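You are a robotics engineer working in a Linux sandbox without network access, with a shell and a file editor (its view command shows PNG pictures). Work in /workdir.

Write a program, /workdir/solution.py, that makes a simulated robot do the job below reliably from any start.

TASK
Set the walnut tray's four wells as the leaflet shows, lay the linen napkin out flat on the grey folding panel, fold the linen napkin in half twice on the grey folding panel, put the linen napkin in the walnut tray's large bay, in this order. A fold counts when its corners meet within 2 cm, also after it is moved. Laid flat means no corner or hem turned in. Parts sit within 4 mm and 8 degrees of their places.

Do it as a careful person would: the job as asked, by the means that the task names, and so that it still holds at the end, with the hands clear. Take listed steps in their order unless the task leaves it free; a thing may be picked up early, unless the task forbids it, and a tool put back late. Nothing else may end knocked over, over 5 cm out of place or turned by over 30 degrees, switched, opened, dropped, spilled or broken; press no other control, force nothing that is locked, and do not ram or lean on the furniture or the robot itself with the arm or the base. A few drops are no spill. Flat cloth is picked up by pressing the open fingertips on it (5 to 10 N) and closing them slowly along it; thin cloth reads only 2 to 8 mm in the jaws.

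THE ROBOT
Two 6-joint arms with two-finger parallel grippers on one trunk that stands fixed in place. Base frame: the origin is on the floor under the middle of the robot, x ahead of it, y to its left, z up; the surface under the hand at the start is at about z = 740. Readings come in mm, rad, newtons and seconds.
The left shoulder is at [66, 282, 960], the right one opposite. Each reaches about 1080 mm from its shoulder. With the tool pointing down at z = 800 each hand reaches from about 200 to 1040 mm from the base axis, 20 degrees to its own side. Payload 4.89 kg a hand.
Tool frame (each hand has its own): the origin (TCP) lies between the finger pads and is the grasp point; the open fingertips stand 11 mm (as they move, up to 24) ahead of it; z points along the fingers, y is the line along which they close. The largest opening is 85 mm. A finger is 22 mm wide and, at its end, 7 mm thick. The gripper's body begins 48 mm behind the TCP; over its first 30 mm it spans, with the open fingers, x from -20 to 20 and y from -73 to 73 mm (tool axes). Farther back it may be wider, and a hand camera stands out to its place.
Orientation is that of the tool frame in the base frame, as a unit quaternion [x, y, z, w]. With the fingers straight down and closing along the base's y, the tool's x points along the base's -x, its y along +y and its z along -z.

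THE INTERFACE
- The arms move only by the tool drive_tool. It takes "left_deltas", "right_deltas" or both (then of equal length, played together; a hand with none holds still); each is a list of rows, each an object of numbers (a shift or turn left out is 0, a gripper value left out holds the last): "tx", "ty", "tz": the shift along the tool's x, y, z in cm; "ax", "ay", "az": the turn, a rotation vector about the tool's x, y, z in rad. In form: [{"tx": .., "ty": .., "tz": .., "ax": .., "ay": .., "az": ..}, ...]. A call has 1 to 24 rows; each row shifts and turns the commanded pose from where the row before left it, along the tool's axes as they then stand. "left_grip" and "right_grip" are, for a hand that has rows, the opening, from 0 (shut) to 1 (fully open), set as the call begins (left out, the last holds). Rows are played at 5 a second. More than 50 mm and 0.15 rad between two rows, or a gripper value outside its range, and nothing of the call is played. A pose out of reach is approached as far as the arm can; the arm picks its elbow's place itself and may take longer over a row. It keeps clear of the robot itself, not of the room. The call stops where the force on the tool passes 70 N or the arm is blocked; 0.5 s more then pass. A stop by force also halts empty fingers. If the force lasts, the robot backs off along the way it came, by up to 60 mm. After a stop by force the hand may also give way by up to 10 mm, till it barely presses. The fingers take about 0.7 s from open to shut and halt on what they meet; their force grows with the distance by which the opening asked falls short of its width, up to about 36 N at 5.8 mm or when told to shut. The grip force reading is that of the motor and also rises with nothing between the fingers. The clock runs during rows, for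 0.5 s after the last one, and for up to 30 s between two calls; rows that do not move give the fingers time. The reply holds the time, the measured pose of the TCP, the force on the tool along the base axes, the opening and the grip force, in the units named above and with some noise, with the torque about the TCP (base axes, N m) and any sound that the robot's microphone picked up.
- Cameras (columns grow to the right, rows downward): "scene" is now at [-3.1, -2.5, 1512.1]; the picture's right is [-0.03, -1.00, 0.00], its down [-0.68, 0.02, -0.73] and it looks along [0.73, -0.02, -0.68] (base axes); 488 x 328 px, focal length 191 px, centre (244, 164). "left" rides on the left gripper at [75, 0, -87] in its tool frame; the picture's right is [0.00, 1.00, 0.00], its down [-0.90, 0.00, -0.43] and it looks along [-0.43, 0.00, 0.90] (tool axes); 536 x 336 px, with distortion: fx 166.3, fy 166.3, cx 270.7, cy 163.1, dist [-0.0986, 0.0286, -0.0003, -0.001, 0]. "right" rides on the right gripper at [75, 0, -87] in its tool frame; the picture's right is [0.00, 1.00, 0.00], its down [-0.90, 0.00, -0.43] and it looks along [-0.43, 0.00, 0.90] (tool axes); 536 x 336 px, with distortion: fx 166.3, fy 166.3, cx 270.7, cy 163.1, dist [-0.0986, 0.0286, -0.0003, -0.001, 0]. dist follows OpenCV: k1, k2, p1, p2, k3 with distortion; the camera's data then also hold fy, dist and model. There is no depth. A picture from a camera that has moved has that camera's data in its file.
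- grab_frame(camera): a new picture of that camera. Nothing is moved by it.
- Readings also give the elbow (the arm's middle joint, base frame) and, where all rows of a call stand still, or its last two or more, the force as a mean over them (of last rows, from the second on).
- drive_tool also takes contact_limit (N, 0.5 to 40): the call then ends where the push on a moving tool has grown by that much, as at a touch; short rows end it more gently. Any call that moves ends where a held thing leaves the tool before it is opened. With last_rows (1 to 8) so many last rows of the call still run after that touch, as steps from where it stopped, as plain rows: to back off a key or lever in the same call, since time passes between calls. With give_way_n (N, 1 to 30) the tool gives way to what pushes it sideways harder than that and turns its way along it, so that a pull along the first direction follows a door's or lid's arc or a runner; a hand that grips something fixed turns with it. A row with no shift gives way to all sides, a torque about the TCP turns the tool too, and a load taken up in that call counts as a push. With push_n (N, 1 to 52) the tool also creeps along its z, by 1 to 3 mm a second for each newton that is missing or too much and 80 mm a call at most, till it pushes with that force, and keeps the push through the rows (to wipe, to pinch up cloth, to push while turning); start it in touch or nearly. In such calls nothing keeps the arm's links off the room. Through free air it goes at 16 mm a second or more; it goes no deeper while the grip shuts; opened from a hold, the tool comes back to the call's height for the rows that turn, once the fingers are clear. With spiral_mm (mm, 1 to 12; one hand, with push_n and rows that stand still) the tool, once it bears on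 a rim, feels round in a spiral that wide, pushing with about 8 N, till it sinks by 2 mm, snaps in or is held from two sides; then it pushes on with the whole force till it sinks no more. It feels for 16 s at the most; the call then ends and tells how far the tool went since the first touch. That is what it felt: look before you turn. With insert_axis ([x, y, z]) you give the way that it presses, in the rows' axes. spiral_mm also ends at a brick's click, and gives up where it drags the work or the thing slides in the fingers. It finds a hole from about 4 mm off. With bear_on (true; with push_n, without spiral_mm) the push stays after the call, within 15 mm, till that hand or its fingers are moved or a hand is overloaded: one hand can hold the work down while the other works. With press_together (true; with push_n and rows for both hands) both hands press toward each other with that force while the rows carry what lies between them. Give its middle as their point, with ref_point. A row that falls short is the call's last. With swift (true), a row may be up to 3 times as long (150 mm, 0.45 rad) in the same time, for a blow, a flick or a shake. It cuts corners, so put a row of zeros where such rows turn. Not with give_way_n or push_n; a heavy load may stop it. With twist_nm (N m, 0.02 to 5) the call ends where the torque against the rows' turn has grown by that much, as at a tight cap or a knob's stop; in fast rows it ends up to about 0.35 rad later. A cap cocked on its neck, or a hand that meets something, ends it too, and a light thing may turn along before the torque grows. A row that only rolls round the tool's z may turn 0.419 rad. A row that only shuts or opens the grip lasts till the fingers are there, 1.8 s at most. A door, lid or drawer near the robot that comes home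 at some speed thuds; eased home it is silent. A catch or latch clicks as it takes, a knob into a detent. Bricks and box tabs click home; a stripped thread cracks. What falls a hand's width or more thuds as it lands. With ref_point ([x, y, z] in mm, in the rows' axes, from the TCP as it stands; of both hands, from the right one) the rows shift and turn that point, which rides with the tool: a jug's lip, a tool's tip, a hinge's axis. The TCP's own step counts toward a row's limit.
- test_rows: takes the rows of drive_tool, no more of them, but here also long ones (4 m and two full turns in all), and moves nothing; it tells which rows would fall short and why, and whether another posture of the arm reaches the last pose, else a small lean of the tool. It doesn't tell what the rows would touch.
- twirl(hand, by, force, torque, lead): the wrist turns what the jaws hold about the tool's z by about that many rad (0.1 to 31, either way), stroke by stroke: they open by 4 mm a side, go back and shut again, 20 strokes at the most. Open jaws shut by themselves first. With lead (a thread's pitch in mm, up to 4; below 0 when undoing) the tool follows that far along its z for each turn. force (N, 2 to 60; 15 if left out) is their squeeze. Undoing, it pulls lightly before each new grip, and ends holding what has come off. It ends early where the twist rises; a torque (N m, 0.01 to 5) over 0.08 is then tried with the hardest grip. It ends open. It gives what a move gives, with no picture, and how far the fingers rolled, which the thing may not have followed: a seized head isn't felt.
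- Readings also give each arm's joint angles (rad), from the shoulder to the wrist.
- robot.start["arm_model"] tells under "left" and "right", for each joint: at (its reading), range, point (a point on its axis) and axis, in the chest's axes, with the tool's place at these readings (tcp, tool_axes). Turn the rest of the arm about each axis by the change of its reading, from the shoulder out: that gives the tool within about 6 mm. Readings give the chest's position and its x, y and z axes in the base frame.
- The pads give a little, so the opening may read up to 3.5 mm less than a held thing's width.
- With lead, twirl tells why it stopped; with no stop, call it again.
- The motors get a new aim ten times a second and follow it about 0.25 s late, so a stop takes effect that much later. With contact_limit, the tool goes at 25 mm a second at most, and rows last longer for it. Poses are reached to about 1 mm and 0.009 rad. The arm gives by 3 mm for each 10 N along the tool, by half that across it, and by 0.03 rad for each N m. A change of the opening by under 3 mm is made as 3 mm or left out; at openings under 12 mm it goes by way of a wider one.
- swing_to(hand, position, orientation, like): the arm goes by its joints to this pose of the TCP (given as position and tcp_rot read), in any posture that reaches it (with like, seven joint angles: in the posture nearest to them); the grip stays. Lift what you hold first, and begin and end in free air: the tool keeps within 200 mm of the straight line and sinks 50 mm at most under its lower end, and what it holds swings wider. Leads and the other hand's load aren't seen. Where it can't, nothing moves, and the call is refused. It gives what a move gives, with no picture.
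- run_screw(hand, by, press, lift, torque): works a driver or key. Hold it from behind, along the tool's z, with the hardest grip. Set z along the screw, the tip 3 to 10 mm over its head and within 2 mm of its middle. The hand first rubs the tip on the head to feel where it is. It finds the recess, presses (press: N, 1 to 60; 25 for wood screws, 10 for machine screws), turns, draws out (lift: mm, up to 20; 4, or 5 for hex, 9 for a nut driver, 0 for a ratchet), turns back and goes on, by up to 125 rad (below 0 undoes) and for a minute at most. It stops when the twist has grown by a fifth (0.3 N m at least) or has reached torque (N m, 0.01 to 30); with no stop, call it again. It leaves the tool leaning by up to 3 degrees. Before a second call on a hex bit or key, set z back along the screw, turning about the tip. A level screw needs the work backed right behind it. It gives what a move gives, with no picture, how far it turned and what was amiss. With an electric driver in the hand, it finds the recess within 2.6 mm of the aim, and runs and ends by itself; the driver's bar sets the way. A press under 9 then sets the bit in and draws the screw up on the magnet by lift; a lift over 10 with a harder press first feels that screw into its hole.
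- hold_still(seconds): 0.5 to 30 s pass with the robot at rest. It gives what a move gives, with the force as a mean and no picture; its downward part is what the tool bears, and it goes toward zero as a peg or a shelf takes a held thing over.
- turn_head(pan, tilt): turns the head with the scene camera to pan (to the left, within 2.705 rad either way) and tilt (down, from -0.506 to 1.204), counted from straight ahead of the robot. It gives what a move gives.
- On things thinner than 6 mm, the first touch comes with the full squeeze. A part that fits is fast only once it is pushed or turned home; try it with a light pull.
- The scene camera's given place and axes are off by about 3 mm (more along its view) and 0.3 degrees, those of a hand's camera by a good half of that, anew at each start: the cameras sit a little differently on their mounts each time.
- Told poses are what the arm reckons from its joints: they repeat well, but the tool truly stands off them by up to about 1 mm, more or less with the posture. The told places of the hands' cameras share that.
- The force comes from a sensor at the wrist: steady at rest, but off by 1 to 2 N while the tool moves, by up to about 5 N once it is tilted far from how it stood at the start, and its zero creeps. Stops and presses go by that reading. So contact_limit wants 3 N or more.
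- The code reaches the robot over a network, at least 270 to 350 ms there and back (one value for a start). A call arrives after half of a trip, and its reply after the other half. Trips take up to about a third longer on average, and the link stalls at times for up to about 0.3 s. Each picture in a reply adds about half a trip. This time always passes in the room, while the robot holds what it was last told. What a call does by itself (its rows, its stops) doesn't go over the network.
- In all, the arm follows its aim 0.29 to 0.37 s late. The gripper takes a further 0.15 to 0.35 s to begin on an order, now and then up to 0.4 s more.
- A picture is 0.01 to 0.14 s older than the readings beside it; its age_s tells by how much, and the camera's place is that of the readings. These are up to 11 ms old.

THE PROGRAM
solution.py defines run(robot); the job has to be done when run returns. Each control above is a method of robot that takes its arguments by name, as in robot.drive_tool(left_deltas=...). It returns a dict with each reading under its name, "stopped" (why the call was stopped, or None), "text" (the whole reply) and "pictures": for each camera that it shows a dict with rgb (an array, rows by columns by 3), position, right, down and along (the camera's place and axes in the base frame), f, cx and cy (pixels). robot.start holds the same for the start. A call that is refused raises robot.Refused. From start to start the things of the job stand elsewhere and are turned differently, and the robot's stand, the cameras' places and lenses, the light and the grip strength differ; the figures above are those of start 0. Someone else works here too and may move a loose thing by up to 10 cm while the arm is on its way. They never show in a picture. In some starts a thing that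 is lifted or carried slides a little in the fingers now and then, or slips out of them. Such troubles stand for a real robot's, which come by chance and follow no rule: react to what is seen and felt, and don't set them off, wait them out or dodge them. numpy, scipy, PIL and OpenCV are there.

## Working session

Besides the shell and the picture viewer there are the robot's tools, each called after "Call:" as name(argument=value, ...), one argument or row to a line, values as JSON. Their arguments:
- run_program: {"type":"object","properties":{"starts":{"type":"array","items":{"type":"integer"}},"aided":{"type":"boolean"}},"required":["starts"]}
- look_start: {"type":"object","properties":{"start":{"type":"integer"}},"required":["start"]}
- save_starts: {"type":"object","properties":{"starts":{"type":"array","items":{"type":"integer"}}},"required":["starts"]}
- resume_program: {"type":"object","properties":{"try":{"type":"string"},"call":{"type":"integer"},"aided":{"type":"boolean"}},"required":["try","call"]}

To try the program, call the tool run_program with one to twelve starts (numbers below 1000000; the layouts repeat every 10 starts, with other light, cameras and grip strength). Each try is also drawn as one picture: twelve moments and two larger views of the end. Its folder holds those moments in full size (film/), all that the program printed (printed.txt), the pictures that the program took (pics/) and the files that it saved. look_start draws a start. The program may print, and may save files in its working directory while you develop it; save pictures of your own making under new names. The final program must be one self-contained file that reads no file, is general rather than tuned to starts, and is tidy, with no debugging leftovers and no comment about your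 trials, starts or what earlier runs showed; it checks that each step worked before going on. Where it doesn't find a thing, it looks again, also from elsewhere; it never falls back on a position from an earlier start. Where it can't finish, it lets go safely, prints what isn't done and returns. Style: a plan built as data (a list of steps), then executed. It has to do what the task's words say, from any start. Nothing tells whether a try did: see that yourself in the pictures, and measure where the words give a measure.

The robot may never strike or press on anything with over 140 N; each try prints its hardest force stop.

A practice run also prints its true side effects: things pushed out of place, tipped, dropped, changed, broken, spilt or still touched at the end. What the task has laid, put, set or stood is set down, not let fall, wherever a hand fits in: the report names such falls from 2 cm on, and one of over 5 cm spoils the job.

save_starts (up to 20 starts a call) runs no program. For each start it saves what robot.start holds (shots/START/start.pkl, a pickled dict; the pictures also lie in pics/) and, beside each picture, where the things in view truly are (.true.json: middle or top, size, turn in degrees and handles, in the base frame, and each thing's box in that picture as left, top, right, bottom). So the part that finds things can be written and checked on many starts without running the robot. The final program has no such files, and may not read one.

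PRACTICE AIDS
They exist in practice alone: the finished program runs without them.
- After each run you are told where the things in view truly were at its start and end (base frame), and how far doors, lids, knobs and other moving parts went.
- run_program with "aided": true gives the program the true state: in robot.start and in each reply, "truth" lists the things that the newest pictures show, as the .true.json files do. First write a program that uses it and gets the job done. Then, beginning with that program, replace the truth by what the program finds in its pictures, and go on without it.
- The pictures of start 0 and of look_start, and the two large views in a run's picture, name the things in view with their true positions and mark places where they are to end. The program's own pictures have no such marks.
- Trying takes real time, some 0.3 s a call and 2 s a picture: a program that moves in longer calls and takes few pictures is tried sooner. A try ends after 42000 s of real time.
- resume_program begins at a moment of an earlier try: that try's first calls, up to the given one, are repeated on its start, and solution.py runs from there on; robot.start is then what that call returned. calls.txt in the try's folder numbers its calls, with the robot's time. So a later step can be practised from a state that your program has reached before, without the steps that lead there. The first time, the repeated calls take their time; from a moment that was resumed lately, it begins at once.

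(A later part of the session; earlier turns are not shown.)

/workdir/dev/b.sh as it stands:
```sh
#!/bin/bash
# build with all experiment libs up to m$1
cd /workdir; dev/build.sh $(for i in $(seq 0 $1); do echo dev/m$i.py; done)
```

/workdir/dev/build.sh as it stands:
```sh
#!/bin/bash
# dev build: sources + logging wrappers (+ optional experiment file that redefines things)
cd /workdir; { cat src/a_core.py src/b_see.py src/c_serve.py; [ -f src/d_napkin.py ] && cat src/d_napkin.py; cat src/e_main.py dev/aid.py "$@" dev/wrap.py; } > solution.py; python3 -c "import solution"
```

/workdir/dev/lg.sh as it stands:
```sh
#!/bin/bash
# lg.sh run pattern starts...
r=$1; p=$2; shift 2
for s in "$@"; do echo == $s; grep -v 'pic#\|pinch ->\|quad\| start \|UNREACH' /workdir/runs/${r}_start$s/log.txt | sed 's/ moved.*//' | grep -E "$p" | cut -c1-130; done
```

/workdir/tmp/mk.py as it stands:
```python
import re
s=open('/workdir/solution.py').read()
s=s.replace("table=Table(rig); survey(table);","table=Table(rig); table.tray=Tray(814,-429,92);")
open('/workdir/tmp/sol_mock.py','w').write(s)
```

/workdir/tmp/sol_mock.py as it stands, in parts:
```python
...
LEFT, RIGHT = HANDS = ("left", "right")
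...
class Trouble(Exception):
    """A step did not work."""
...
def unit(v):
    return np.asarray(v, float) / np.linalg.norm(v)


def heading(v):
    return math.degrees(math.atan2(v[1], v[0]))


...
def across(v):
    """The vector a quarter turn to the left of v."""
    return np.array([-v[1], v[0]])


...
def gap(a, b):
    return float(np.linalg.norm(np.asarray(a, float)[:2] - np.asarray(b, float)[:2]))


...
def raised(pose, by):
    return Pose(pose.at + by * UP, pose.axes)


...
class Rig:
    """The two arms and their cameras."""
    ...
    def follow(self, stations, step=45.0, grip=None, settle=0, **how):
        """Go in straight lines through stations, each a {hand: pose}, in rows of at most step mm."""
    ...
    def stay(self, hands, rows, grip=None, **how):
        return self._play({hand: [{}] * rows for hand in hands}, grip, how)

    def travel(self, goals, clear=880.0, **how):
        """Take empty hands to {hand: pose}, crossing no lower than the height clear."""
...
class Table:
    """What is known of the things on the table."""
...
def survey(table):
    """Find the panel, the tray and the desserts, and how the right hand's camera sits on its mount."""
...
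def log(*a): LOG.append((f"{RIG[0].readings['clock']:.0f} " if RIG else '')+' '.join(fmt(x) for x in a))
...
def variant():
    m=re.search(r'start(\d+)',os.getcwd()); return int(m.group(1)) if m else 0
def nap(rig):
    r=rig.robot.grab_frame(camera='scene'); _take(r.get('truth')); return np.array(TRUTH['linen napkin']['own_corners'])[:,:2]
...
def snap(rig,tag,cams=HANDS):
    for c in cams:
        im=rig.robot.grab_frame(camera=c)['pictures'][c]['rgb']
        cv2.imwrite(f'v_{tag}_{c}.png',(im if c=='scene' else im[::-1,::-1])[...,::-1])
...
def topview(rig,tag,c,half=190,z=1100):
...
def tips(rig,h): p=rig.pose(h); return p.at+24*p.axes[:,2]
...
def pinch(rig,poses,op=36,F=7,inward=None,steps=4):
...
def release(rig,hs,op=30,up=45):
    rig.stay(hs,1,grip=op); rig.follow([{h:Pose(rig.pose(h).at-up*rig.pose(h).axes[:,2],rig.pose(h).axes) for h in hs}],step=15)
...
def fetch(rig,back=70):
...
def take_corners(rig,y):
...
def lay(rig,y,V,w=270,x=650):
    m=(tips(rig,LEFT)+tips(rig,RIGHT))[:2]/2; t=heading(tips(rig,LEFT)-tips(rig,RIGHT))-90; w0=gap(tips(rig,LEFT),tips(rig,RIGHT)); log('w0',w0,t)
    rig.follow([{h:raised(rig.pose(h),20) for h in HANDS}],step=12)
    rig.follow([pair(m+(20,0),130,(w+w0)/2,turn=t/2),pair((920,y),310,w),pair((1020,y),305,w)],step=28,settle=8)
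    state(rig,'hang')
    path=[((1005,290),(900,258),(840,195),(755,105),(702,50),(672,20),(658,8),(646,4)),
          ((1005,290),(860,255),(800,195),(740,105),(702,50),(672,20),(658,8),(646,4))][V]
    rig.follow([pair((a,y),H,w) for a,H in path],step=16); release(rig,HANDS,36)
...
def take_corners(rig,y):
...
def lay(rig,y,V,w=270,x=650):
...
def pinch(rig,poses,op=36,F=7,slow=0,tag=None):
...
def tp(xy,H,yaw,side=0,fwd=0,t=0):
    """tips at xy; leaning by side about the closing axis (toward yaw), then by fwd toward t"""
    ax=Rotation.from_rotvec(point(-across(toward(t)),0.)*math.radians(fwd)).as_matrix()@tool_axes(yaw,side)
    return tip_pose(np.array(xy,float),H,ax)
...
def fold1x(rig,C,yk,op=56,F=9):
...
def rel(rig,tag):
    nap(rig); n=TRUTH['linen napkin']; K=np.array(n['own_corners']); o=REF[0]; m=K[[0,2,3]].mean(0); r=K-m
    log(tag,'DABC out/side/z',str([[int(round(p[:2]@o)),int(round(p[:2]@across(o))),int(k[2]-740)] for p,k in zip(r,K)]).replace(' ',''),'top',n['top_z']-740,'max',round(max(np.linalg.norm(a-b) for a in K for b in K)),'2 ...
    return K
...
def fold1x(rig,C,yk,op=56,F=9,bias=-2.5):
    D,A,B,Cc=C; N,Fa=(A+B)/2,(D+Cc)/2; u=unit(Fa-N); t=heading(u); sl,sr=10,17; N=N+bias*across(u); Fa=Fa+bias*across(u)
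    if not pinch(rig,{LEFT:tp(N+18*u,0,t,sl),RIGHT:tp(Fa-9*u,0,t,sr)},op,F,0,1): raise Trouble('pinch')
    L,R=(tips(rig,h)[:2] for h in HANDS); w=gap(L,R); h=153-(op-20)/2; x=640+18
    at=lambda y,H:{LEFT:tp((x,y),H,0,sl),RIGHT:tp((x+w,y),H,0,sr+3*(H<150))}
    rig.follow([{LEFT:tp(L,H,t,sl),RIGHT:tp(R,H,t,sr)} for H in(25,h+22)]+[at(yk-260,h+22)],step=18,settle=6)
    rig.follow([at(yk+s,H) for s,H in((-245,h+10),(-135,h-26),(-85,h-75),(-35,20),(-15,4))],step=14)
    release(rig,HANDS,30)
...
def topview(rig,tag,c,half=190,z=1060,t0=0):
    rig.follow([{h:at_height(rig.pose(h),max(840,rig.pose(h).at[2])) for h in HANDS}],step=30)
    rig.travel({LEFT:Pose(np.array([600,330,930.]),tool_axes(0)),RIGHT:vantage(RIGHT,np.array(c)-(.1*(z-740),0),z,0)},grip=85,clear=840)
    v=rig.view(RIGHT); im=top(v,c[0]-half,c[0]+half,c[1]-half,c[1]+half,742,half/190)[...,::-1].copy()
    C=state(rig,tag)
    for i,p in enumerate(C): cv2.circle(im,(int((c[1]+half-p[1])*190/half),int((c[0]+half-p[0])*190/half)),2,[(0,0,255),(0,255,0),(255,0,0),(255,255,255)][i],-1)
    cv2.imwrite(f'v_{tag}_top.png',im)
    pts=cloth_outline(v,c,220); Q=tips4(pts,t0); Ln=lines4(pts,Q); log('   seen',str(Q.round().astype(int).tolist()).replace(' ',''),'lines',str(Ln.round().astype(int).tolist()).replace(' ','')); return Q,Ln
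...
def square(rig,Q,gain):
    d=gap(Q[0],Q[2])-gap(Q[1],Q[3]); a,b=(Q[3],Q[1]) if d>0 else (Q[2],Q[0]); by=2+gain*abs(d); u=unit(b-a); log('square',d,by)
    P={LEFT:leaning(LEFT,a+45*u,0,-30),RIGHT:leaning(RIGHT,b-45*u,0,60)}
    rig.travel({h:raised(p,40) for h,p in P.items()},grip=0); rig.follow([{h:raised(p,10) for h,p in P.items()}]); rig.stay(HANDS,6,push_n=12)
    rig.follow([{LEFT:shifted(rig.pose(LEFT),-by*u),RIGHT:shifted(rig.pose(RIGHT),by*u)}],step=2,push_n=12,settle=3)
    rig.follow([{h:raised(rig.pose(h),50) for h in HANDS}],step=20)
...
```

View /workdir/tmp/a.png

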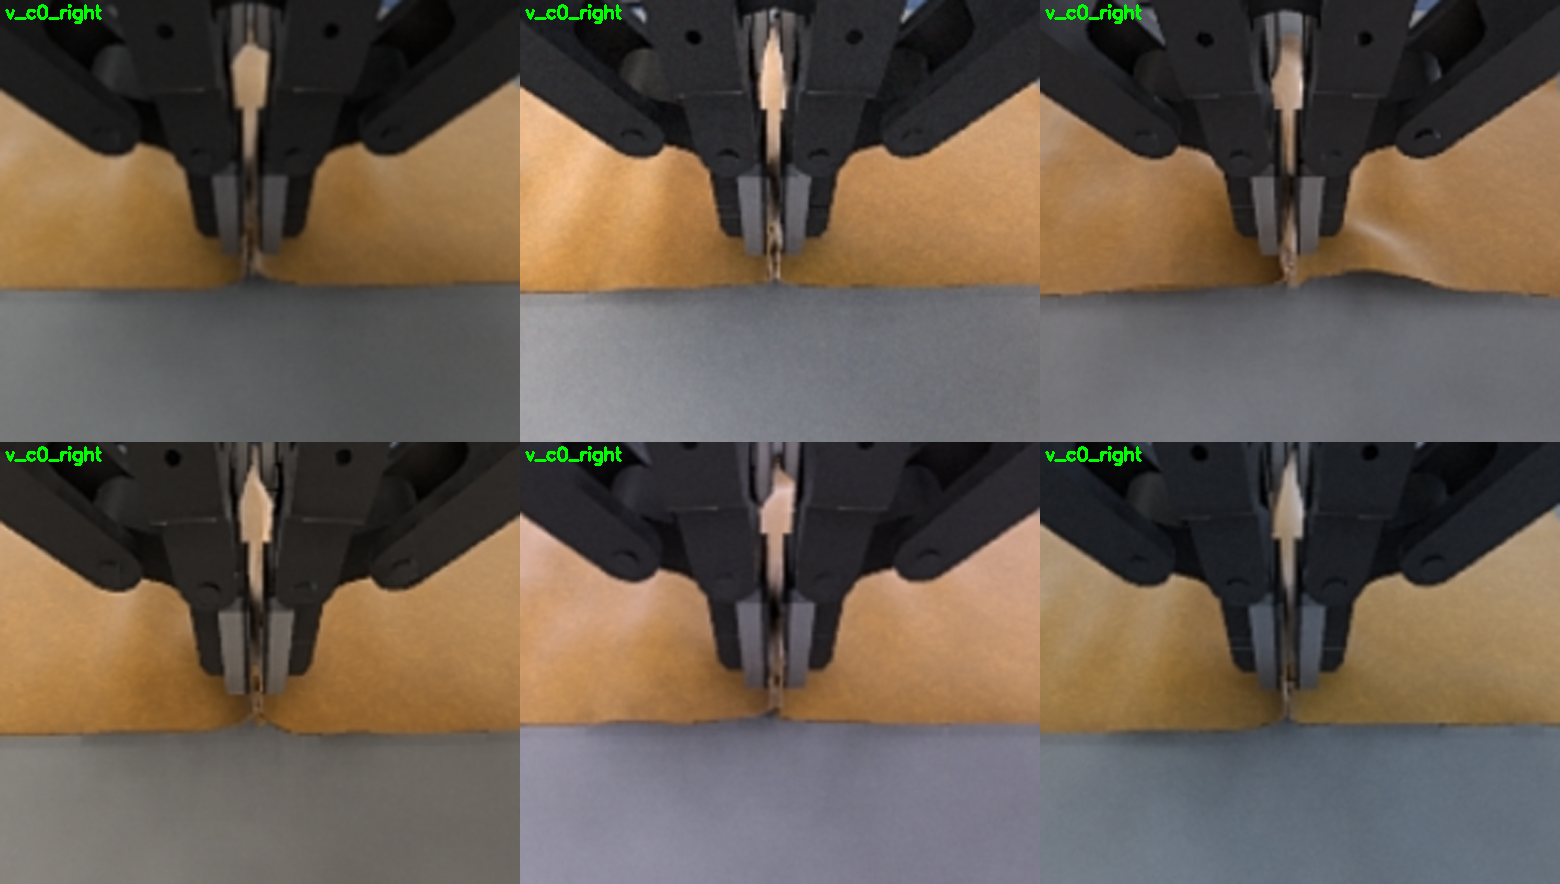

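```bash
cd /workdir; cat > dev/m7.py <<'E'

def iron(rig,Q,F=12,secs=1.2):
    u=unit(Q[2]-Q[1]); inn=-across(u); t=heading(inn)
    for s in(20,):
        P={LEFT:tp(Q[2]-s*u+12*inn,0,t-90),RIGHT:tp(Q[1]+s*u+12*inn,0,t+90)}
        rig.travel({h:raised(p,40) for h,p in P.items()},grip=10,clear=850); rig.follow([{h:raised(p,5) for h,p in P.items()}],step=10); rig.stay(HANDS,int(5*secs),push_n=F)
        rig.follow([{h:raised(p,25) for h,p in P.items()}])
def fold2m(rig,Q,ir,il,sr,sl,op,F,pull=4,lean=30):
    R0,L0=(Q[0]+Q[1])/2,(Q[2]+Q[3])/2; u=unit(L0-R0); t=heading(u)-90; C=nap(rig); log('mid',R0,L0,'outer',C[0,0]-156,'inner',C[3,0]-156,'var',ir,il,sr,sl,op,F)
    if not pinch(rig,{LEFT:tp(L0-il*u,0,t-90,sl),RIGHT:tp(R0+ir*u,0,t+90,sr)},op,F,0,1): raise Trouble('pinch')
    snap(rig,'c0',[RIGHT]); L,R=(tips(rig,h)[:2] for h in HANDS); w=gap(L,R)+pull; m=(L+R)/2; h=155-(op-20)/2
    at=lambda x,H,f=0:{LEFT:tp((x,m[1]+w/2),H,-90,sl,-f*lean),RIGHT:tp((x,m[1]-w/2),H,90,sr,-f*lean)}
    rig.follow([at(m[0],25),at(m[0],h+28),at(540,h+28)],step=18,settle=6); rel(rig,'hang')
    rig.follow([at(775+x,H,f) for x,H,f in((-225,h+14,0),(-120,h-26,.1),(-70,h-75,.5),(-25,20,1),(0,7,1))],step=14)
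    release(rig,HANDS,20)
def run(robot):
    rig=Rig(robot); table=Table(rig); survey(table); py=TRUTH['grey folding panel']['top'][1]; y=py+25; V=variant()//10; L=variant()%10==4
    fetch(rig,35); take_corners(rig,y); lay(rig,y,9); Q,_=topview(rig,'a3',(785,y)); yk=min(py+198,15)
    iron(rig,Q); Q,_=topview(rig,'a4',(785,y))
    square(rig,Q,.46); Q,Ln=topview(rig,'a5',(785,y))
    fold1x(rig,nap(rig),yk,bias=0); Q,Ln=topview(rig,'b4',(790,yk-75))
    fold2m(rig,Ln,*[(30,18,14,14,60,16),(22,20,2,24,60,16),(30,20,2,26,60,16),(36,18,16,16,60,16),(24,20,7,20,56,19),(26,20,2,25,68,13)][V%6]); Q,Ln=topview(rig,'c4',(720,yk-75),130,1000); rel(rig,'FOLD')
E
dev/b.sh 7; python3 tmp/mk.py; for v in 480 494 500 510; do S=/workdir/tmp/sol_mock.py V=$v python3 dev/mock.py 0; done
```

```text
0 calls 82 t 207
0 calls 82 t 208
0 calls 82 t 208
0 calls 82 t 207
```

Call:
run_program(
  starts=[480,484,490,494,500,504,510,514,520,524,530,534],
  aided=true,
)

```text
start 480: the program ran to its end; ended at 216 s after 108 calls; force stops 0; side effects: none; picture: runs/032_start480/film.png
truly, at the start (base frame, mm): walnut tray middle [814.0, -429.0, 748.0], turned 92.0 degrees; espresso tumbler middle [742.0, 311.0, 773.0], turned -92.0 degrees; mousse glass middle [641.0, 291.0, 771.0], turned -137.0 degrees; fluted cake middle [738.0, 148.0, 765.0], turned -48.0 degrees; pistachio macaron middle [805.0, 165.0, 756.0], turned -179.0 degrees; raspberry macaron middle [764.0, 431.0, 751.0], turned -95.0 degrees; linen napkin middle [1008.0, 349.0, 749.0], its own corners [[986.0, 214.0, 741.0], [872.0, 244.0, 742.0], [1000.0, 499.0, 777.0], [1082.0, 463.0, 741.0]], 45% lying open; grey folding panel top [830.0, -100.0, 740.0], turned 0.0 degrees; walnut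 tray's large bay top [776.0, -431.0, 747.0], turned 92.0 degrees; slate platter middle [730.0, 215.0, 742.0], turned -90.0 degrees
truly, at the end (base frame, mm): walnut tray middle [814.0, -429.0, 748.0], turned 92.0 degrees; espresso tumbler middle [742.0, 311.0, 773.0], turned -92.0 degrees; mousse glass middle [641.0, 291.0, 771.0], turned -137.0 degrees; fluted cake middle [738.0, 148.0, 765.0], turned -48.0 degrees; pistachio macaron middle [805.0, 165.0, 756.0], turned -179.0 degrees; raspberry macaron middle [764.0, 431.0, 751.0], turned -95.0 degrees; linen napkin middle [720.0, -55.0, 744.0], its own corners [[651.0, -129.0, 741.0], [646.0, -132.0, 748.0], [648.0, -136.0, 747.0], [636.0, -112.0, 741.0]], 25% lying open; grey folding panel top [830.0, -100.0, 740.0], turned 0.0 degrees; walnut tray's large bay top [776.0, -431.0, 747.0], turned 92.0 degrees; slate platter middle [730.0, 215.0, 742.0], turned -90.0 degrees; leaflet middle [1143.0, -233.0, 873.0], turned -97.0 degrees

start 484: the program ran to its end; ended at 215 s after 108 calls; force stops 0; side effects: none; picture: runs/032_start484/film.png
truly, at the start (base frame, mm): walnut tray middle [831.0, -428.0, 748.0], turned 103.0 degrees; espresso tumbler middle [789.0, 310.0, 773.0], turned 23.0 degrees; mousse glass middle [645.0, 137.0, 771.0], turned 39.0 degrees; fluted cake middle [797.0, 220.0, 765.0], turned 148.0 degrees; pistachio macaron middle [643.0, 223.0, 756.0], turned 111.0 degrees; raspberry macaron middle [724.0, 409.0, 751.0], turned 125.0 degrees; linen napkin middle [983.0, 324.0, 749.0], its own corners [[999.0, 182.0, 741.0], [868.0, 201.0, 742.0], [905.0, 474.0, 741.0], [1053.0, 450.0, 741.0]], 48% lying open; grey folding panel top [830.0, -100.0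, 740.0], turned 0.0 degrees; walnut tray's large bay top [794.0, -437.0, 747.0], turned 103.0 degrees; slate platter middle [716.0, 220.0, 742.0], turned -95.0 degrees
truly, at the end (base frame, mm): walnut tray middle [831.0, -428.0, 748.0], turned 103.0 degrees; espresso tumbler middle [789.0, 310.0, 773.0], turned 23.0 degrees; mousse glass middle [645.0, 137.0, 771.0], turned 39.0 degrees; fluted cake middle [797.0, 220.0, 765.0], turned 148.0 degrees; pistachio macaron middle [643.0, 223.0, 756.0], turned 111.0 degrees; raspberry macaron middle [724.0, 409.0, 751.0], turned 125.0 degrees; linen napkin middle [720.0, -53.0, 743.0], its own corners [[657.0, -131.0, 741.0], [648.0, -131.0, 749.0], [645.0, -133.0, 746.0], [626.0, -95.0, 741.0]], 26% lying open; grey folding panel top [830.0, -100.0, 740.0], turned 0.0 degrees; walnut tray's large bay top [794.0, -437.0, 747.0], turned 103.0 degrees; slate platter middle [716.0, 220.0, 742.0], turned -95.0 degrees; leaflet middle [1145.0, -243.0, 873.0], turned -85.0 degrees

start 490: the program ran to its end; ended at 229 s after 108 calls; force stops 0; side effects: none; picture: runs/032_start490/film.png
truly, at the start (base frame, mm): walnut tray middle [814.0, -429.0, 748.0], turned 92.0 degrees; espresso tumbler middle [742.0, 311.0, 773.0], turned -92.0 degrees; mousse glass middle [641.0, 291.0, 771.0], turned -137.0 degrees; fluted cake middle [738.0, 148.0, 765.0], turned -48.0 degrees; pistachio macaron middle [805.0, 165.0, 756.0], turned -179.0 degrees; raspberry macaron middle [764.0, 431.0, 751.0], turned -95.0 degrees; linen napkin middle [1008.0, 349.0, 749.0], its own corners [[986.0, 214.0, 741.0], [872.0, 244.0, 742.0], [1000.0, 499.0, 777.0], [1082.0, 463.0, 741.0]], 45% lying open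; grey folding panel top [830.0, -100.0, 740.0], turned 0.0 degrees; walnut tray's large bay top [776.0, -431.0, 747.0], turned 92.0 degrees; slate platter middle [730.0, 215.0, 742.0], turned -90.0 degrees
truly, at the end (base frame, mm): walnut tray middle [814.0, -429.0, 748.0], turned 92.0 degrees; espresso tumbler middle [742.0, 311.0, 773.0], turned -92.0 degrees; mousse glass middle [641.0, 291.0, 771.0], turned -137.0 degrees; fluted cake middle [738.0, 148.0, 765.0], turned -48.0 degrees; pistachio macaron middle [805.0, 165.0, 756.0], turned -179.0 degrees; raspberry macaron middle [764.0, 431.0, 751.0], turned -95.0 degrees; linen napkin middle [721.0, -55.0, 744.0], its own corners [[652.0, -129.0, 741.0], [651.0, -132.0, 748.0], [644.0, -132.0, 748.0], [648.0, -123.0, 741.0]], 25% lying open; grey folding panel top [830.0, -100.0, 740.0], turned 0.0 degrees; walnut tray's large bay top [776.0, -431.0, 747.0], turned 92.0 degrees; slate platter middle [730.0, 215.0, 742.0], turned -90.0 degrees; leaflet middle [1143.0, -233.0, 873.0], turned -97.0 degrees

start 494: the program ran to its end; ended at 209 s after 108 calls; force stops 0; side effects: none; picture: runs/032_start494/film.png
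truly, at the start (base frame, mm): walnut tray middle [831.0, -428.0, 748.0], turned 103.0 degrees; espresso tumbler middle [789.0, 310.0, 773.0], turned 23.0 degrees; mousse glass middle [645.0, 137.0, 771.0], turned 39.0 degrees; fluted cake middle [797.0, 220.0, 765.0], turned 148.0 degrees; pistachio macaron middle [643.0, 223.0, 756.0], turned 111.0 degrees; raspberry macaron middle [724.0, 409.0, 751.0], turned 125.0 degrees; linen napkin middle [983.0, 324.0, 749.0], its own corners [[999.0, 182.0, 741.0], [868.0, 201.0, 742.0], [905.0, 474.0, 741.0], [1053.0, 450.0, 741.0]], 48% lying open; grey folding panel top [830.0, -100.0, 740.0], turned 0.0 degrees; walnut tray's large bay top [794.0, -437.0, 747.0], turned 103.0 degrees; slate platter middle [716.0, 220.0, 742.0], turned -95.0 degrees
truly, at the end (base frame, mm): walnut tray middle [831.0, -428.0, 748.0], turned 103.0 degrees; espresso tumbler middle [789.0, 310.0, 773.0], turned 23.0 degrees; mousse glass middle [645.0, 137.0, 771.0], turned 39.0 degrees; fluted cake middle [797.0, 220.0, 765.0], turned 148.0 degrees; pistachio macaron middle [643.0, 223.0, 756.0], turned 111.0 degrees; raspberry macaron middle [724.0, 409.0, 751.0], turned 125.0 degrees; linen napkin middle [721.0, -63.0, 744.0], its own corners [[653.0, -137.0, 741.0], [651.0, -141.0, 744.0], [657.0, -151.0, 746.0], [638.0, -121.0, 741.0]], 26% lying open; grey folding panel top [830.0, -100.0, 740.0], turned 0.0 degrees; walnut tray's large bay top [794.0, -437.0, 747.0], turned 103.0 degrees; slate platter middle [716.0, 220.0, 742.0], turned -95.0 degrees; leaflet middle [1145.0, -243.0, 873.0], turned -85.0 degrees

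start 500: the program ran to its end; ended at 206 s after 108 calls; force stops 0; side effects: none; picture: runs/032_start500/film.png
truly, at the start (base frame, mm): walnut tray middle [814.0, -429.0, 748.0], turned 92.0 degrees; espresso tumbler middle [742.0, 311.0, 773.0], turned -92.0 degrees; mousse glass middle [641.0, 291.0, 771.0], turned -137.0 degrees; fluted cake middle [738.0, 148.0, 765.0], turned -48.0 degrees; pistachio macaron middle [805.0, 165.0, 756.0], turned -179.0 degrees; raspberry macaron middle [764.0, 431.0, 751.0], turned -95.0 degrees; linen napkin middle [1008.0, 349.0, 749.0], its own corners [[986.0, 214.0, 741.0], [872.0, 244.0, 742.0], [1000.0, 499.0, 777.0], [1082.0, 463.0, 741.0]], 45% lying open; grey folding panel top [830.0, -100.0, 740.0], turned 0.0 degrees; walnut tray's large bay top [776.0, -431.0, 747.0], turned 92.0 degrees; slate platter middle [730.0, 215.0, 742.0], turned -90.0 degrees
truly, at the end (base frame, mm): walnut tray middle [814.0, -429.0, 748.0], turned 92.0 degrees; espresso tumbler middle [742.0, 311.0, 773.0], turned -92.0 degrees; mousse glass middle [641.0, 291.0, 771.0], turned -137.0 degrees; fluted cake middle [738.0, 148.0, 765.0], turned -48.0 degrees; pistachio macaron middle [805.0, 165.0, 756.0], turned -179.0 degrees; raspberry macaron middle [764.0, 431.0, 751.0], turned -95.0 degrees; linen napkin middle [719.0, -57.0, 743.0], its own corners [[652.0, -134.0, 741.0], [647.0, -135.0, 748.0], [649.0, -139.0, 747.0], [635.0, -115.0, 741.0]], 26% lying open; grey folding panel top [830.0, -100.0, 740.0], turned 0.0 degrees; walnut tray's large bay top [776.0, -431.0, 747.0], turned 92.0 degrees; slate platter middle [730.0, 215.0, 742.0], turned -90.0 degrees; leaflet middle [1143.0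, -233.0, 873.0], turned -97.0 degrees

start 504: the program ran to its end; ended at 217 s after 108 calls; force stops 0; side effects: none; picture: runs/032_start504/film.png
truly, at the start (base frame, mm): walnut tray middle [831.0, -428.0, 748.0], turned 103.0 degrees; espresso tumbler middle [789.0, 310.0, 773.0], turned 23.0 degrees; mousse glass middle [645.0, 137.0, 771.0], turned 39.0 degrees; fluted cake middle [797.0, 220.0, 765.0], turned 148.0 degrees; pistachio macaron middle [643.0, 223.0, 756.0], turned 111.0 degrees; raspberry macaron middle [724.0, 409.0, 751.0], turned 125.0 degrees; linen napkin middle [983.0, 324.0, 749.0], its own corners [[999.0, 182.0, 741.0], [868.0, 201.0, 742.0], [905.0, 474.0, 741.0], [1053.0, 450.0, 741.0]], 48% lying open; grey folding panel top [830.0, -100.0, 740.0], turned 0.0 degrees; walnut tray's large bay top [794.0, -437.0, 747.0], turned 103.0 degrees; slate platter middle [716.0, 220.0, 742.0], turned -95.0 degrees
truly, at the end (base frame, mm): walnut tray middle [831.0, -428.0, 748.0], turned 103.0 degrees; espresso tumbler middle [789.0, 310.0, 773.0], turned 23.0 degrees; mousse glass middle [645.0, 137.0, 771.0], turned 39.0 degrees; fluted cake middle [797.0, 220.0, 765.0], turned 148.0 degrees; pistachio macaron middle [643.0, 223.0, 756.0], turned 111.0 degrees; raspberry macaron middle [724.0, 409.0, 751.0], turned 125.0 degrees; linen napkin middle [720.0, -57.0, 743.0], its own corners [[651.0, -134.0, 741.0], [647.0, -134.0, 749.0], [652.0, -136.0, 750.0], [634.0, -116.0, 741.0]], 26% lying open; grey folding panel top [830.0, -100.0, 740.0], turned 0.0 degrees; walnut tray's large bay top [794.0, -437.0, 747.0], turned 103.0 degrees; slate platter middle [716.0, 220.0, 742.0], turned -95.0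 degrees; leaflet middle [1145.0, -243.0, 873.0], turned -85.0 degrees

start 510: the program ran to its end; ended at 216 s after 108 calls; force stops 0; side effects: none; picture: runs/032_start510/film.png
truly, at the start (base frame, mm): walnut tray middle [814.0, -429.0, 748.0], turned 92.0 degrees; espresso tumbler middle [742.0, 311.0, 773.0], turned -92.0 degrees; mousse glass middle [641.0, 291.0, 771.0], turned -137.0 degrees; fluted cake middle [738.0, 148.0, 765.0], turned -48.0 degrees; pistachio macaron middle [805.0, 165.0, 756.0], turned -179.0 degrees; raspberry macaron middle [764.0, 431.0, 751.0], turned -95.0 degrees; linen napkin middle [1008.0, 349.0, 749.0], its own corners [[986.0, 214.0, 741.0], [872.0, 244.0, 742.0], [1000.0, 499.0, 777.0], [1082.0, 463.0, 741.0]], 45% lying open; grey folding panel top [830.0, -100.0, 740.0], turned 0.0 degrees; walnut tray's large bay top [776.0, -431.0, 747.0], turned 92.0 degrees; slate platter middle [730.0, 215.0, 742.0], turned -90.0 degrees
truly, at the end (base frame, mm): walnut tray middle [814.0, -429.0, 748.0], turned 92.0 degrees; espresso tumbler middle [742.0, 311.0, 773.0], turned -92.0 degrees; mousse glass middle [641.0, 291.0, 771.0], turned -137.0 degrees; fluted cake middle [738.0, 148.0, 765.0], turned -48.0 degrees; pistachio macaron middle [805.0, 165.0, 756.0], turned -179.0 degrees; raspberry macaron middle [764.0, 431.0, 751.0], turned -95.0 degrees; linen napkin middle [719.0, -55.0, 744.0], its own corners [[652.0, -131.0, 741.0], [643.0, -126.0, 749.0], [641.0, -128.0, 748.0], [632.0, -109.0, 741.0]], 26% lying open; grey folding panel top [830.0, -100.0, 740.0], turned 0.0 degrees; walnut tray's large bay top [776.0, -431.0, 747.0], turned 92.0 degrees; slate platter middle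 [730.0, 215.0, 742.0], turned -90.0 degrees; leaflet middle [1143.0, -233.0, 873.0], turned -97.0 degrees

start 514: the program ran to its end; ended at 215 s after 108 calls; force stops 0; side effects: none; picture: runs/032_start514/film.png
truly, at the start (base frame, mm): walnut tray middle [831.0, -428.0, 748.0], turned 103.0 degrees; espresso tumbler middle [789.0, 310.0, 773.0], turned 23.0 degrees; mousse glass middle [645.0, 137.0, 771.0], turned 39.0 degrees; fluted cake middle [797.0, 220.0, 765.0], turned 148.0 degrees; pistachio macaron middle [643.0, 223.0, 756.0], turned 111.0 degrees; raspberry macaron middle [724.0, 409.0, 751.0], turned 125.0 degrees; linen napkin middle [983.0, 324.0, 749.0], its own corners [[999.0, 182.0, 741.0], [868.0, 201.0, 742.0], [905.0, 474.0, 741.0], [1053.0, 450.0, 741.0]], 48% lying open; grey folding panel top [830.0, -100.0, 740.0], turned 0.0 degrees; walnut tray's large bay top [794.0, -437.0, 747.0], turned 103.0 degrees; slate platter middle [716.0, 220.0, 742.0], turned -95.0 degrees
truly, at the end (base frame, mm): walnut tray middle [831.0, -428.0, 748.0], turned 103.0 degrees; espresso tumbler middle [789.0, 310.0, 773.0], turned 23.0 degrees; mousse glass middle [645.0, 137.0, 771.0], turned 39.0 degrees; fluted cake middle [797.0, 220.0, 765.0], turned 148.0 degrees; pistachio macaron middle [643.0, 223.0, 756.0], turned 111.0 degrees; raspberry macaron middle [724.0, 409.0, 751.0], turned 125.0 degrees; linen napkin middle [724.0, -63.0, 744.0], its own corners [[670.0, -150.0, 741.0], [647.0, -138.0, 747.0], [650.0, -141.0, 747.0], [650.0, -127.0, 741.0]], 26% lying open; grey folding panel top [830.0, -100.0, 740.0], turned 0.0 degrees; walnut tray's large bay top [794.0, -437.0, 747.0], turned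 103.0 degrees; slate platter middle [716.0, 220.0, 742.0], turned -95.0 degrees; leaflet middle [1145.0, -243.0, 873.0], turned -85.0 degrees

start 520: the program ran to its end; ended at 222 s after 108 calls; force stops 0; side effects: none; picture: runs/032_start520/film.png
truly, at the start (base frame, mm): walnut tray middle [814.0, -429.0, 748.0], turned 92.0 degrees; espresso tumbler middle [742.0, 311.0, 773.0], turned -92.0 degrees; mousse glass middle [641.0, 291.0, 771.0], turned -137.0 degrees; fluted cake middle [738.0, 148.0, 765.0], turned -48.0 degrees; pistachio macaron middle [805.0, 165.0, 756.0], turned -179.0 degrees; raspberry macaron middle [764.0, 431.0, 751.0], turned -95.0 degrees; linen napkin middle [1008.0, 349.0, 749.0], its own corners [[986.0, 214.0, 741.0], [872.0, 244.0, 742.0], [1000.0, 499.0, 777.0], [1082.0, 463.0, 741.0]], 45% lying open; grey folding panel top [830.0, -100.0, 740.0], turned 0.0 degrees; walnut tray's large bay top [776.0, -431.0, 747.0], turned 92.0 degrees; slate platter middle [730.0, 215.0, 742.0], turned -90.0 degrees
truly, at the end (base frame, mm): walnut tray middle [814.0, -429.0, 748.0], turned 92.0 degrees; espresso tumbler middle [742.0, 311.0, 773.0], turned -92.0 degrees; mousse glass middle [641.0, 291.0, 771.0], turned -137.0 degrees; fluted cake middle [738.0, 148.0, 765.0], turned -48.0 degrees; pistachio macaron middle [805.0, 165.0, 756.0], turned -179.0 degrees; raspberry macaron middle [764.0, 431.0, 751.0], turned -95.0 degrees; linen napkin middle [721.0, -59.0, 743.0], its own corners [[655.0, -136.0, 741.0], [650.0, -139.0, 745.0], [654.0, -145.0, 745.0], [635.0, -118.0, 741.0]], 27% lying open; grey folding panel top [830.0, -100.0, 740.0], turned 0.0 degrees; walnut tray's large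 bay top [776.0, -431.0, 747.0], turned 92.0 degrees; slate platter middle [730.0, 215.0, 742.0], turned -90.0 degrees; leaflet middle [1143.0, -233.0, 873.0], turned -97.0 degrees

start 524: the program ran to its end; ended at 227 s after 109 calls; force stops 0; side effects: none; picture: runs/032_start524/film.png
truly, at the start (base frame, mm): walnut tray middle [831.0, -428.0, 748.0], turned 103.0 degrees; espresso tumbler middle [789.0, 310.0, 773.0], turned 23.0 degrees; mousse glass middle [645.0, 137.0, 771.0], turned 39.0 degrees; fluted cake middle [797.0, 220.0, 765.0], turned 148.0 degrees; pistachio macaron middle [643.0, 223.0, 756.0], turned 111.0 degrees; raspberry macaron middle [724.0, 409.0, 751.0], turned 125.0 degrees; linen napkin middle [983.0, 324.0, 749.0], its own corners [[999.0, 182.0, 741.0], [868.0, 201.0, 742.0], [905.0, 474.0, 741.0], [1053.0, 450.0, 741.0]], 48% lying open; grey folding panel top [830.0, -100.0, 740.0], turned 0.0 degrees; walnut tray's large bay top [794.0, -437.0, 747.0], turned 103.0 degrees; slate platter middle [716.0, 220.0, 742.0], turned -95.0 degrees
truly, at the end (base frame, mm): walnut tray middle [831.0, -428.0, 748.0], turned 103.0 degrees; espresso tumbler middle [789.0, 310.0, 773.0], turned 23.0 degrees; mousse glass middle [645.0, 137.0, 771.0], turned 39.0 degrees; fluted cake middle [797.0, 220.0, 765.0], turned 148.0 degrees; pistachio macaron middle [643.0, 223.0, 756.0], turned 111.0 degrees; raspberry macaron middle [724.0, 409.0, 751.0], turned 125.0 degrees; linen napkin middle [720.0, -57.0, 746.0], its own corners [[663.0, -131.0, 741.0], [644.0, -125.0, 742.0], [629.0, -121.0, 745.0], [645.0, -125.0, 741.0]], 27% lying open; grey folding panel top [830.0, -100.0, 740.0], turned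 0.0 degrees; walnut tray's large bay top [794.0, -437.0, 747.0], turned 103.0 degrees; slate platter middle [716.0, 220.0, 742.0], turned -95.0 degrees; leaflet middle [1145.0, -243.0, 873.0], turned -85.0 degrees

start 530: the program ran to its end; ended at 223 s after 108 calls; force stops 0; side effects: none; picture: runs/032_start530/film.png
truly, at the start (base frame, mm): walnut tray middle [814.0, -429.0, 748.0], turned 92.0 degrees; espresso tumbler middle [742.0, 311.0, 773.0], turned -92.0 degrees; mousse glass middle [641.0, 291.0, 771.0], turned -137.0 degrees; fluted cake middle [738.0, 148.0, 765.0], turned -48.0 degrees; pistachio macaron middle [805.0, 165.0, 756.0], turned -179.0 degrees; raspberry macaron middle [764.0, 431.0, 751.0], turned -95.0 degrees; linen napkin middle [1008.0, 349.0, 749.0], its own corners [[986.0, 214.0, 741.0], [872.0, 244.0, 742.0], [1000.0, 499.0, 777.0], [1082.0, 463.0, 741.0]], 45% lying open; grey folding panel top [830.0, -100.0, 740.0], turned 0.0 degrees; walnut tray's large bay top [776.0, -431.0, 747.0], turned 92.0 degrees; slate platter middle [730.0, 215.0, 742.0], turned -90.0 degrees
truly, at the end (base frame, mm): walnut tray middle [814.0, -429.0, 748.0], turned 92.0 degrees; espresso tumbler middle [742.0, 311.0, 773.0], turned -92.0 degrees; mousse glass middle [641.0, 291.0, 771.0], turned -137.0 degrees; fluted cake middle [738.0, 148.0, 765.0], turned -48.0 degrees; pistachio macaron middle [805.0, 165.0, 756.0], turned -179.0 degrees; raspberry macaron middle [764.0, 431.0, 751.0], turned -95.0 degrees; linen napkin middle [723.0, -60.0, 745.0], its own corners [[696.0, -161.0, 741.0], [649.0, -135.0, 748.0], [648.0, -138.0, 748.0], [634.0, -116.0, 741.0]], 27% lying open; grey folding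 panel top [830.0, -100.0, 740.0], turned 0.0 degrees; walnut tray's large bay top [776.0, -431.0, 747.0], turned 92.0 degrees; slate platter middle [730.0, 215.0, 742.0], turned -90.0 degrees; leaflet middle [1143.0, -233.0, 873.0], turned -97.0 degrees

start 534: the program ran to its end; ended at 214 s after 108 calls; force stops 0; side effects: none; picture: runs/032_start534/film.png
truly, at the start (base frame, mm): walnut tray middle [831.0, -428.0, 748.0], turned 103.0 degrees; espresso tumbler middle [789.0, 310.0, 773.0], turned 23.0 degrees; mousse glass middle [645.0, 137.0, 771.0], turned 39.0 degrees; fluted cake middle [797.0, 220.0, 765.0], turned 148.0 degrees; pistachio macaron middle [643.0, 223.0, 756.0], turned 111.0 degrees; raspberry macaron middle [724.0, 409.0, 751.0], turned 125.0 degrees; linen napkin middle [983.0, 324.0, 749.0], its own corners [[999.0, 182.0, 741.0], [868.0, 201.0, 742.0], [905.0, 474.0, 741.0], [1053.0, 450.0, 741.0]], 48% lying open; grey folding panel top [830.0, -100.0, 740.0], turned 0.0 degrees; walnut tray's large bay top [794.0, -437.0, 747.0], turned 103.0 degrees; slate platter middle [716.0, 220.0, 742.0], turned -95.0 degrees
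truly, at the end (base frame, mm): walnut tray middle [831.0, -428.0, 748.0], turned 103.0 degrees; espresso tumbler middle [789.0, 310.0, 773.0], turned 23.0 degrees; mousse glass middle [645.0, 137.0, 771.0], turned 39.0 degrees; fluted cake middle [797.0, 220.0, 765.0], turned 148.0 degrees; pistachio macaron middle [643.0, 223.0, 756.0], turned 111.0 degrees; raspberry macaron middle [724.0, 409.0, 751.0], turned 125.0 degrees; linen napkin middle [721.0, -57.0, 744.0], its own corners [[657.0, -136.0, 741.0], [649.0, -136.0, 747.0], [645.0, -136.0, 747.0], [645.0, -118.0, 741.0]], 26% lying open; grey folding panel top [830.0, -100.0, 740.0], turned 0.0 degrees; walnut tray's large bay top [794.0, -437.0, 747.0], turned 103.0 degrees; slate platter middle [716.0, 220.0, 742.0], turned -95.0 degrees; leaflet middle [1145.0, -243.0, 873.0], turned -85.0 degrees
```

```bash
cd /workdir; dev/lg.sh 032 ' a5|b4|mid|pinch (5|6). 1|FOLD|hang D|STOP' 480 484 490 494 500 504 510 514 520 524 530 534 | sed 's/DABC out.side.z//; s/ dz .*drawn/ /; s/\] 0\...* d /] /' | cut -c1-118
```

```text
== 480
131 a5 [[937,-240,744],[627,-237,741],[632,76,741],[944,69,741]] [310, 313, 312, 309, 439, 441]
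170 b4 [[951,-132,744],[640,-131,745],[638,-130,745],[952,-127,742]] [311, 2, 314, 5, 313, 312]
170 mid (794.6 -132.3) (797.5 24.0) outer 795.0 inner 796.0 var 30 18 14 14 60 16
188 pinch 60 16 (2.8 2.8)  [[-27,0],[27,2],[28,1],[-25,4]] 768.0
197 hang  [[-4,3,33],[10,8,37],[9,10,36],[-6,-13,23]] top 187.0 max 30 2d 27
214 FOLD  [[-6,3,1],[-1,6,8],[-3,10,7],[9,-14,1]] top 23.0 max 27 2d 27
== 484
131 a5 [[937,-242,747],[629,-240,742],[631,73,741],[943,67,741]] [308, 313, 312, 309, 439, 439]
168 b4 [[948,-132,748],[638,-131,747],[638,-132,745],[950,-125,742]] [310, 2, 312, 9, 310, 312]
168 mid (791.0 -131.7) (792.3 24.5) outer 792.0 inner 794.0 var 30 18 14 14 60 16
189 pinch 60 16 (2.7 4.8)  [[-28,2],[26,3],[26,2],[-17,10]] 769.0
198 hang  [[-4,11,31],[19,12,32],[13,14,30],[-8,-25,8]] top 185.0 max 52 2d 46
214 FOLD  [[-14,11,1],[-5,11,9],[-2,13,6],[17,-25,1]] top 21.0 max 48 2d 48
== 490
140 a5 [[939,-244,741],[627,-242,741],[627,71,741],[941,66,741]] [312, 313, 314, 310, 443, 440]
180 b4 [[952,-132,742],[640,-130,747],[636,-129,745],[950,-126,741]] [312, 5, 314, 6, 316, 310]
180 mid (793.8 -132.2) (795.4 25.1) outer 796.0 inner 794.0 var 22 20 2 24 60 16
202 pinch 60 16 (2.8 4.8)  [[-26,-1],[35,-5],[34,-6],[-26,-2]] 770.0
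211 hang  [[-6,3,28],[25,1,39],[10,2,29],[-5,-4,28]] top 185.0 max 33 2d 31
227 FOLD  [[-4,1,1],[-3,4,8],[4,4,8],[0,-5,1]] top 22.0 max 12 2d 10
== 494
127 a5 [[936,-238,747],[627,-238,741],[630,76,741],[941,70,741]] [309, 314, 311, 308, 438, 440]
163 b4 [[950,-134,749],[639,-131,748],[639,-130,746],[952,-127,742]] [311, 2, 313, 10, 311, 313]
163 mid (793.2 -131.5) (794.4 25.6) outer 794.0 inner 796.0 var 22 20 2 24 60 16
184 pinch 60 16 (4.8 2.9)  [[-28,-1],[39,-10],[42,-14],[-25,1]] 769.0
193 hang  [[-5,1,32],[10,-1,42],[11,17,47],[-5,-17,21]] top 187.0 max 46 2d 38
208 FOLD  [[-4,1,1],[-2,5,4],[-8,15,6],[11,-15,1]] top 20.0 max 36 2d 36
== 500
124 a5 [[940,-241,744],[629,-242,741],[629,72,741],[942,68,741]] [311, 314, 313, 309, 441, 441]
160 b4 [[952,-133,744],[640,-130,745],[638,-129,745],[951,-126,741]] [312, 2, 313, 8, 314, 311]
160 mid (792.1 -132.1) (795.3 24.9) outer 796.0 inner 795.0 var 30 20 2 26 60 16
180 pinch 60 16 (3.6 9.6)  [[-24,2],[25,1],[24,1],[-23,2]] 770.0
189 hang  [[-7,5,30],[18,6,32],[14,11,32],[-8,-17,17]] top 188.0 max 39 2d 36
204 FOLD  [[-7,5,1],[-2,6,8],[-4,10,7],[10,-14,1]] top 17.0 max 28 2d 28
== 504
131 a5 [[939,-238,747],[630,-239,741],[632,75,741],[943,71,741]] [309, 314, 311, 309, 438, 441]
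170 b4 [[947,-133,748],[636,-132,745],[639,-132,746],[951,-124,743]] [311, 3, 312, 11, 308, 315]
170 mid (792.2 -132.6) (792.6 23.9) outer 791.0 inner 795.0 var 30 20 2 26 60 16
191 pinch 60 16 (6.0 9.6)  [[-22,1],[25,2],[26,1],[-22,1]] 767.0
200 hang  [[-9,5,31],[19,7,32],[17,8,34],[-8,-14,20]] top 186.0 max 36 2d 34
216 FOLD  [[-5,5,1],[-1,5,9],[-6,7,10],[12,-13,1]] top 17.0 max 28 2d 27
== 510
132 a5 [[939,-239,744],[629,-240,741],[629,73,741],[942,69,741]] [310, 313, 313, 308, 440, 440]
169 b4 [[951,-132,744],[640,-130,748],[640,-129,746],[954,-124,741]] [311, 2, 314, 9, 311, 314]
169 mid (794.2 -131.5) (795.7 25.9) outer 795.0 inner 798.0 var 36 18 16 16 60 16
190 pinch 60 16 (2.8 2.8)  [[-27,3],[27,3],[25,2],[-21,8]] 770.0
199 hang  [[-8,7,32],[11,0,31],[9,5,29],[-1,-13,16]] top 187.0 max 27 2d 21
215 FOLD  [[-10,8,1],[-1,3,9],[1,5,8],[10,-14,1]] top 23.0 max 30 2d 30
== 514
132 a5 [[937,-238,747],[629,-240,741],[635,73,741],[943,68,741]] [308, 313, 308, 306, 434, 440]
168 b4 [[946,-132,749],[633,-128,746],[637,-128,746],[948,-126,742]] [313, 4, 311, 9, 309, 315]
168 mid (791.4 -136.0) (795.7 20.7) outer 790.0 inner 792.0 var 36 18 16 16 60 16
189 pinch 60 16 (5.0 2.9)  [[-36,-7],[29,-1],[29,-2],[-28,-1]] 769.0
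198 hang  [[-6,10,47],[16,1,34],[12,2,34],[-5,-12,33]] top 188.0 max 27 2d 25
213 FOLD  [[-13,11,1],[10,-1,7],[7,2,7],[7,-12,1]] top 26.0 max 30 2d 30
== 520
134 a5 [[940,-242,744],[629,-244,741],[630,71,741],[942,67,741]] [311, 315, 312, 309, 441, 441]
172 b4 [[951,-132,744],[639,-132,745],[638,-131,744],[952,-126,741]] [312, 2, 314, 7, 313, 313]
172 mid (794.4 -132.7) (793.8 24.2) outer 795.0 inner 796.0 var 24 20 7 20 56 19
194 pinch 56 19 (5.5 7.2)  [[-24,-1],[29,-2],[30,-4],[-22,0]] 768.0
203 hang  [[-6,2,30],[12,7,34],[13,13,37],[-7,-14,16]] top 188.0 max 40 2d 34
220 FOLD  [[-7,3,1],[-2,6,5],[-6,12,5],[13,-15,1]] top 15.0 max 33 2d 33
== 524
137 a5 [[931,-242,747],[646,-247,741],[629,61,741],[935,63,741]] [285, 308, 306, 305, 428, 424]
175 b4 [[933,-132,749],[638,-129,741],[626,-125,747],[936,-126,742]] [295, 14, 310, 10, 307, 298]
175 mid (784.9 -133.6) (784.9 24.0) outer 777.0 inner 780.0 var 24 20 7 20 56 19
198 pinch 56 19 (2.7 2.7)  [[-30,-4],[23,1],[23,-1],[-25,-2]] 770.0
207 hang  [[-7,6,45],[7,-3,32],[12,-8,17],[-5,3,32]] top 185.0 max 37 2d 24
225 FOLD  [[-17,5,1],[2,-1,2],[17,-5,5],[1,-1,1]] top 23.0 max 36 2d 35
== 530
137 a5 [[937,-240,744],[626,-238,741],[628,76,741],[941,70,741]] [311, 314, 313, 310, 442, 441]
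175 b4 [[951,-133,744],[639,-131,748],[638,-131,748],[950,-127,742]] [312, 1, 312, 6, 313, 311]
175 mid (791.6 -132.9) (794.5 23.7) outer 795.0 inner 794.0 var 26 20 2 25 68 13
197 pinch 68 13 (5.1 3.2)  [[-40,-8],[29,-1],[29,-2],[-29,-3]] 768.0
206 hang  [[0,22,60],[17,-1,28],[16,1,27],[-17,-23,13]] top 183.0 max 67 2d 48
222 FOLD  [[-37,23,1],[10,-3,8],[11,0,8],[25,-22,1]] top 30.0 max 77 2d 77
== 534
128 a5 [[937,-236,747],[628,-234,741],[630,79,741],[942,73,741]] [309, 313, 312, 309, 440, 439]
166 b4 [[948,-135,749],[639,-130,746],[637,-127,745],[948,-128,742]] [309, 4, 311, 10, 311, 309]
166 mid (792.3 -133.5) (796.7 23.6) outer 792.0 inner 792.0 var 26 20 2 25 68 13
188 pinch 68 13 (2.3 3.1)  [[-30,-1],[29,3],[28,-1],[-30,-3]] 772.0
197 hang  [[-14,4,30],[16,-3,31],[15,7,26],[-2,-12,25]] top 184.0 max 31 2d 31
212 FOLD  [[-8,6,1],[0,6,7],[4,6,7],[4,-12,1]] top 26.0 max 22 2d 22
```

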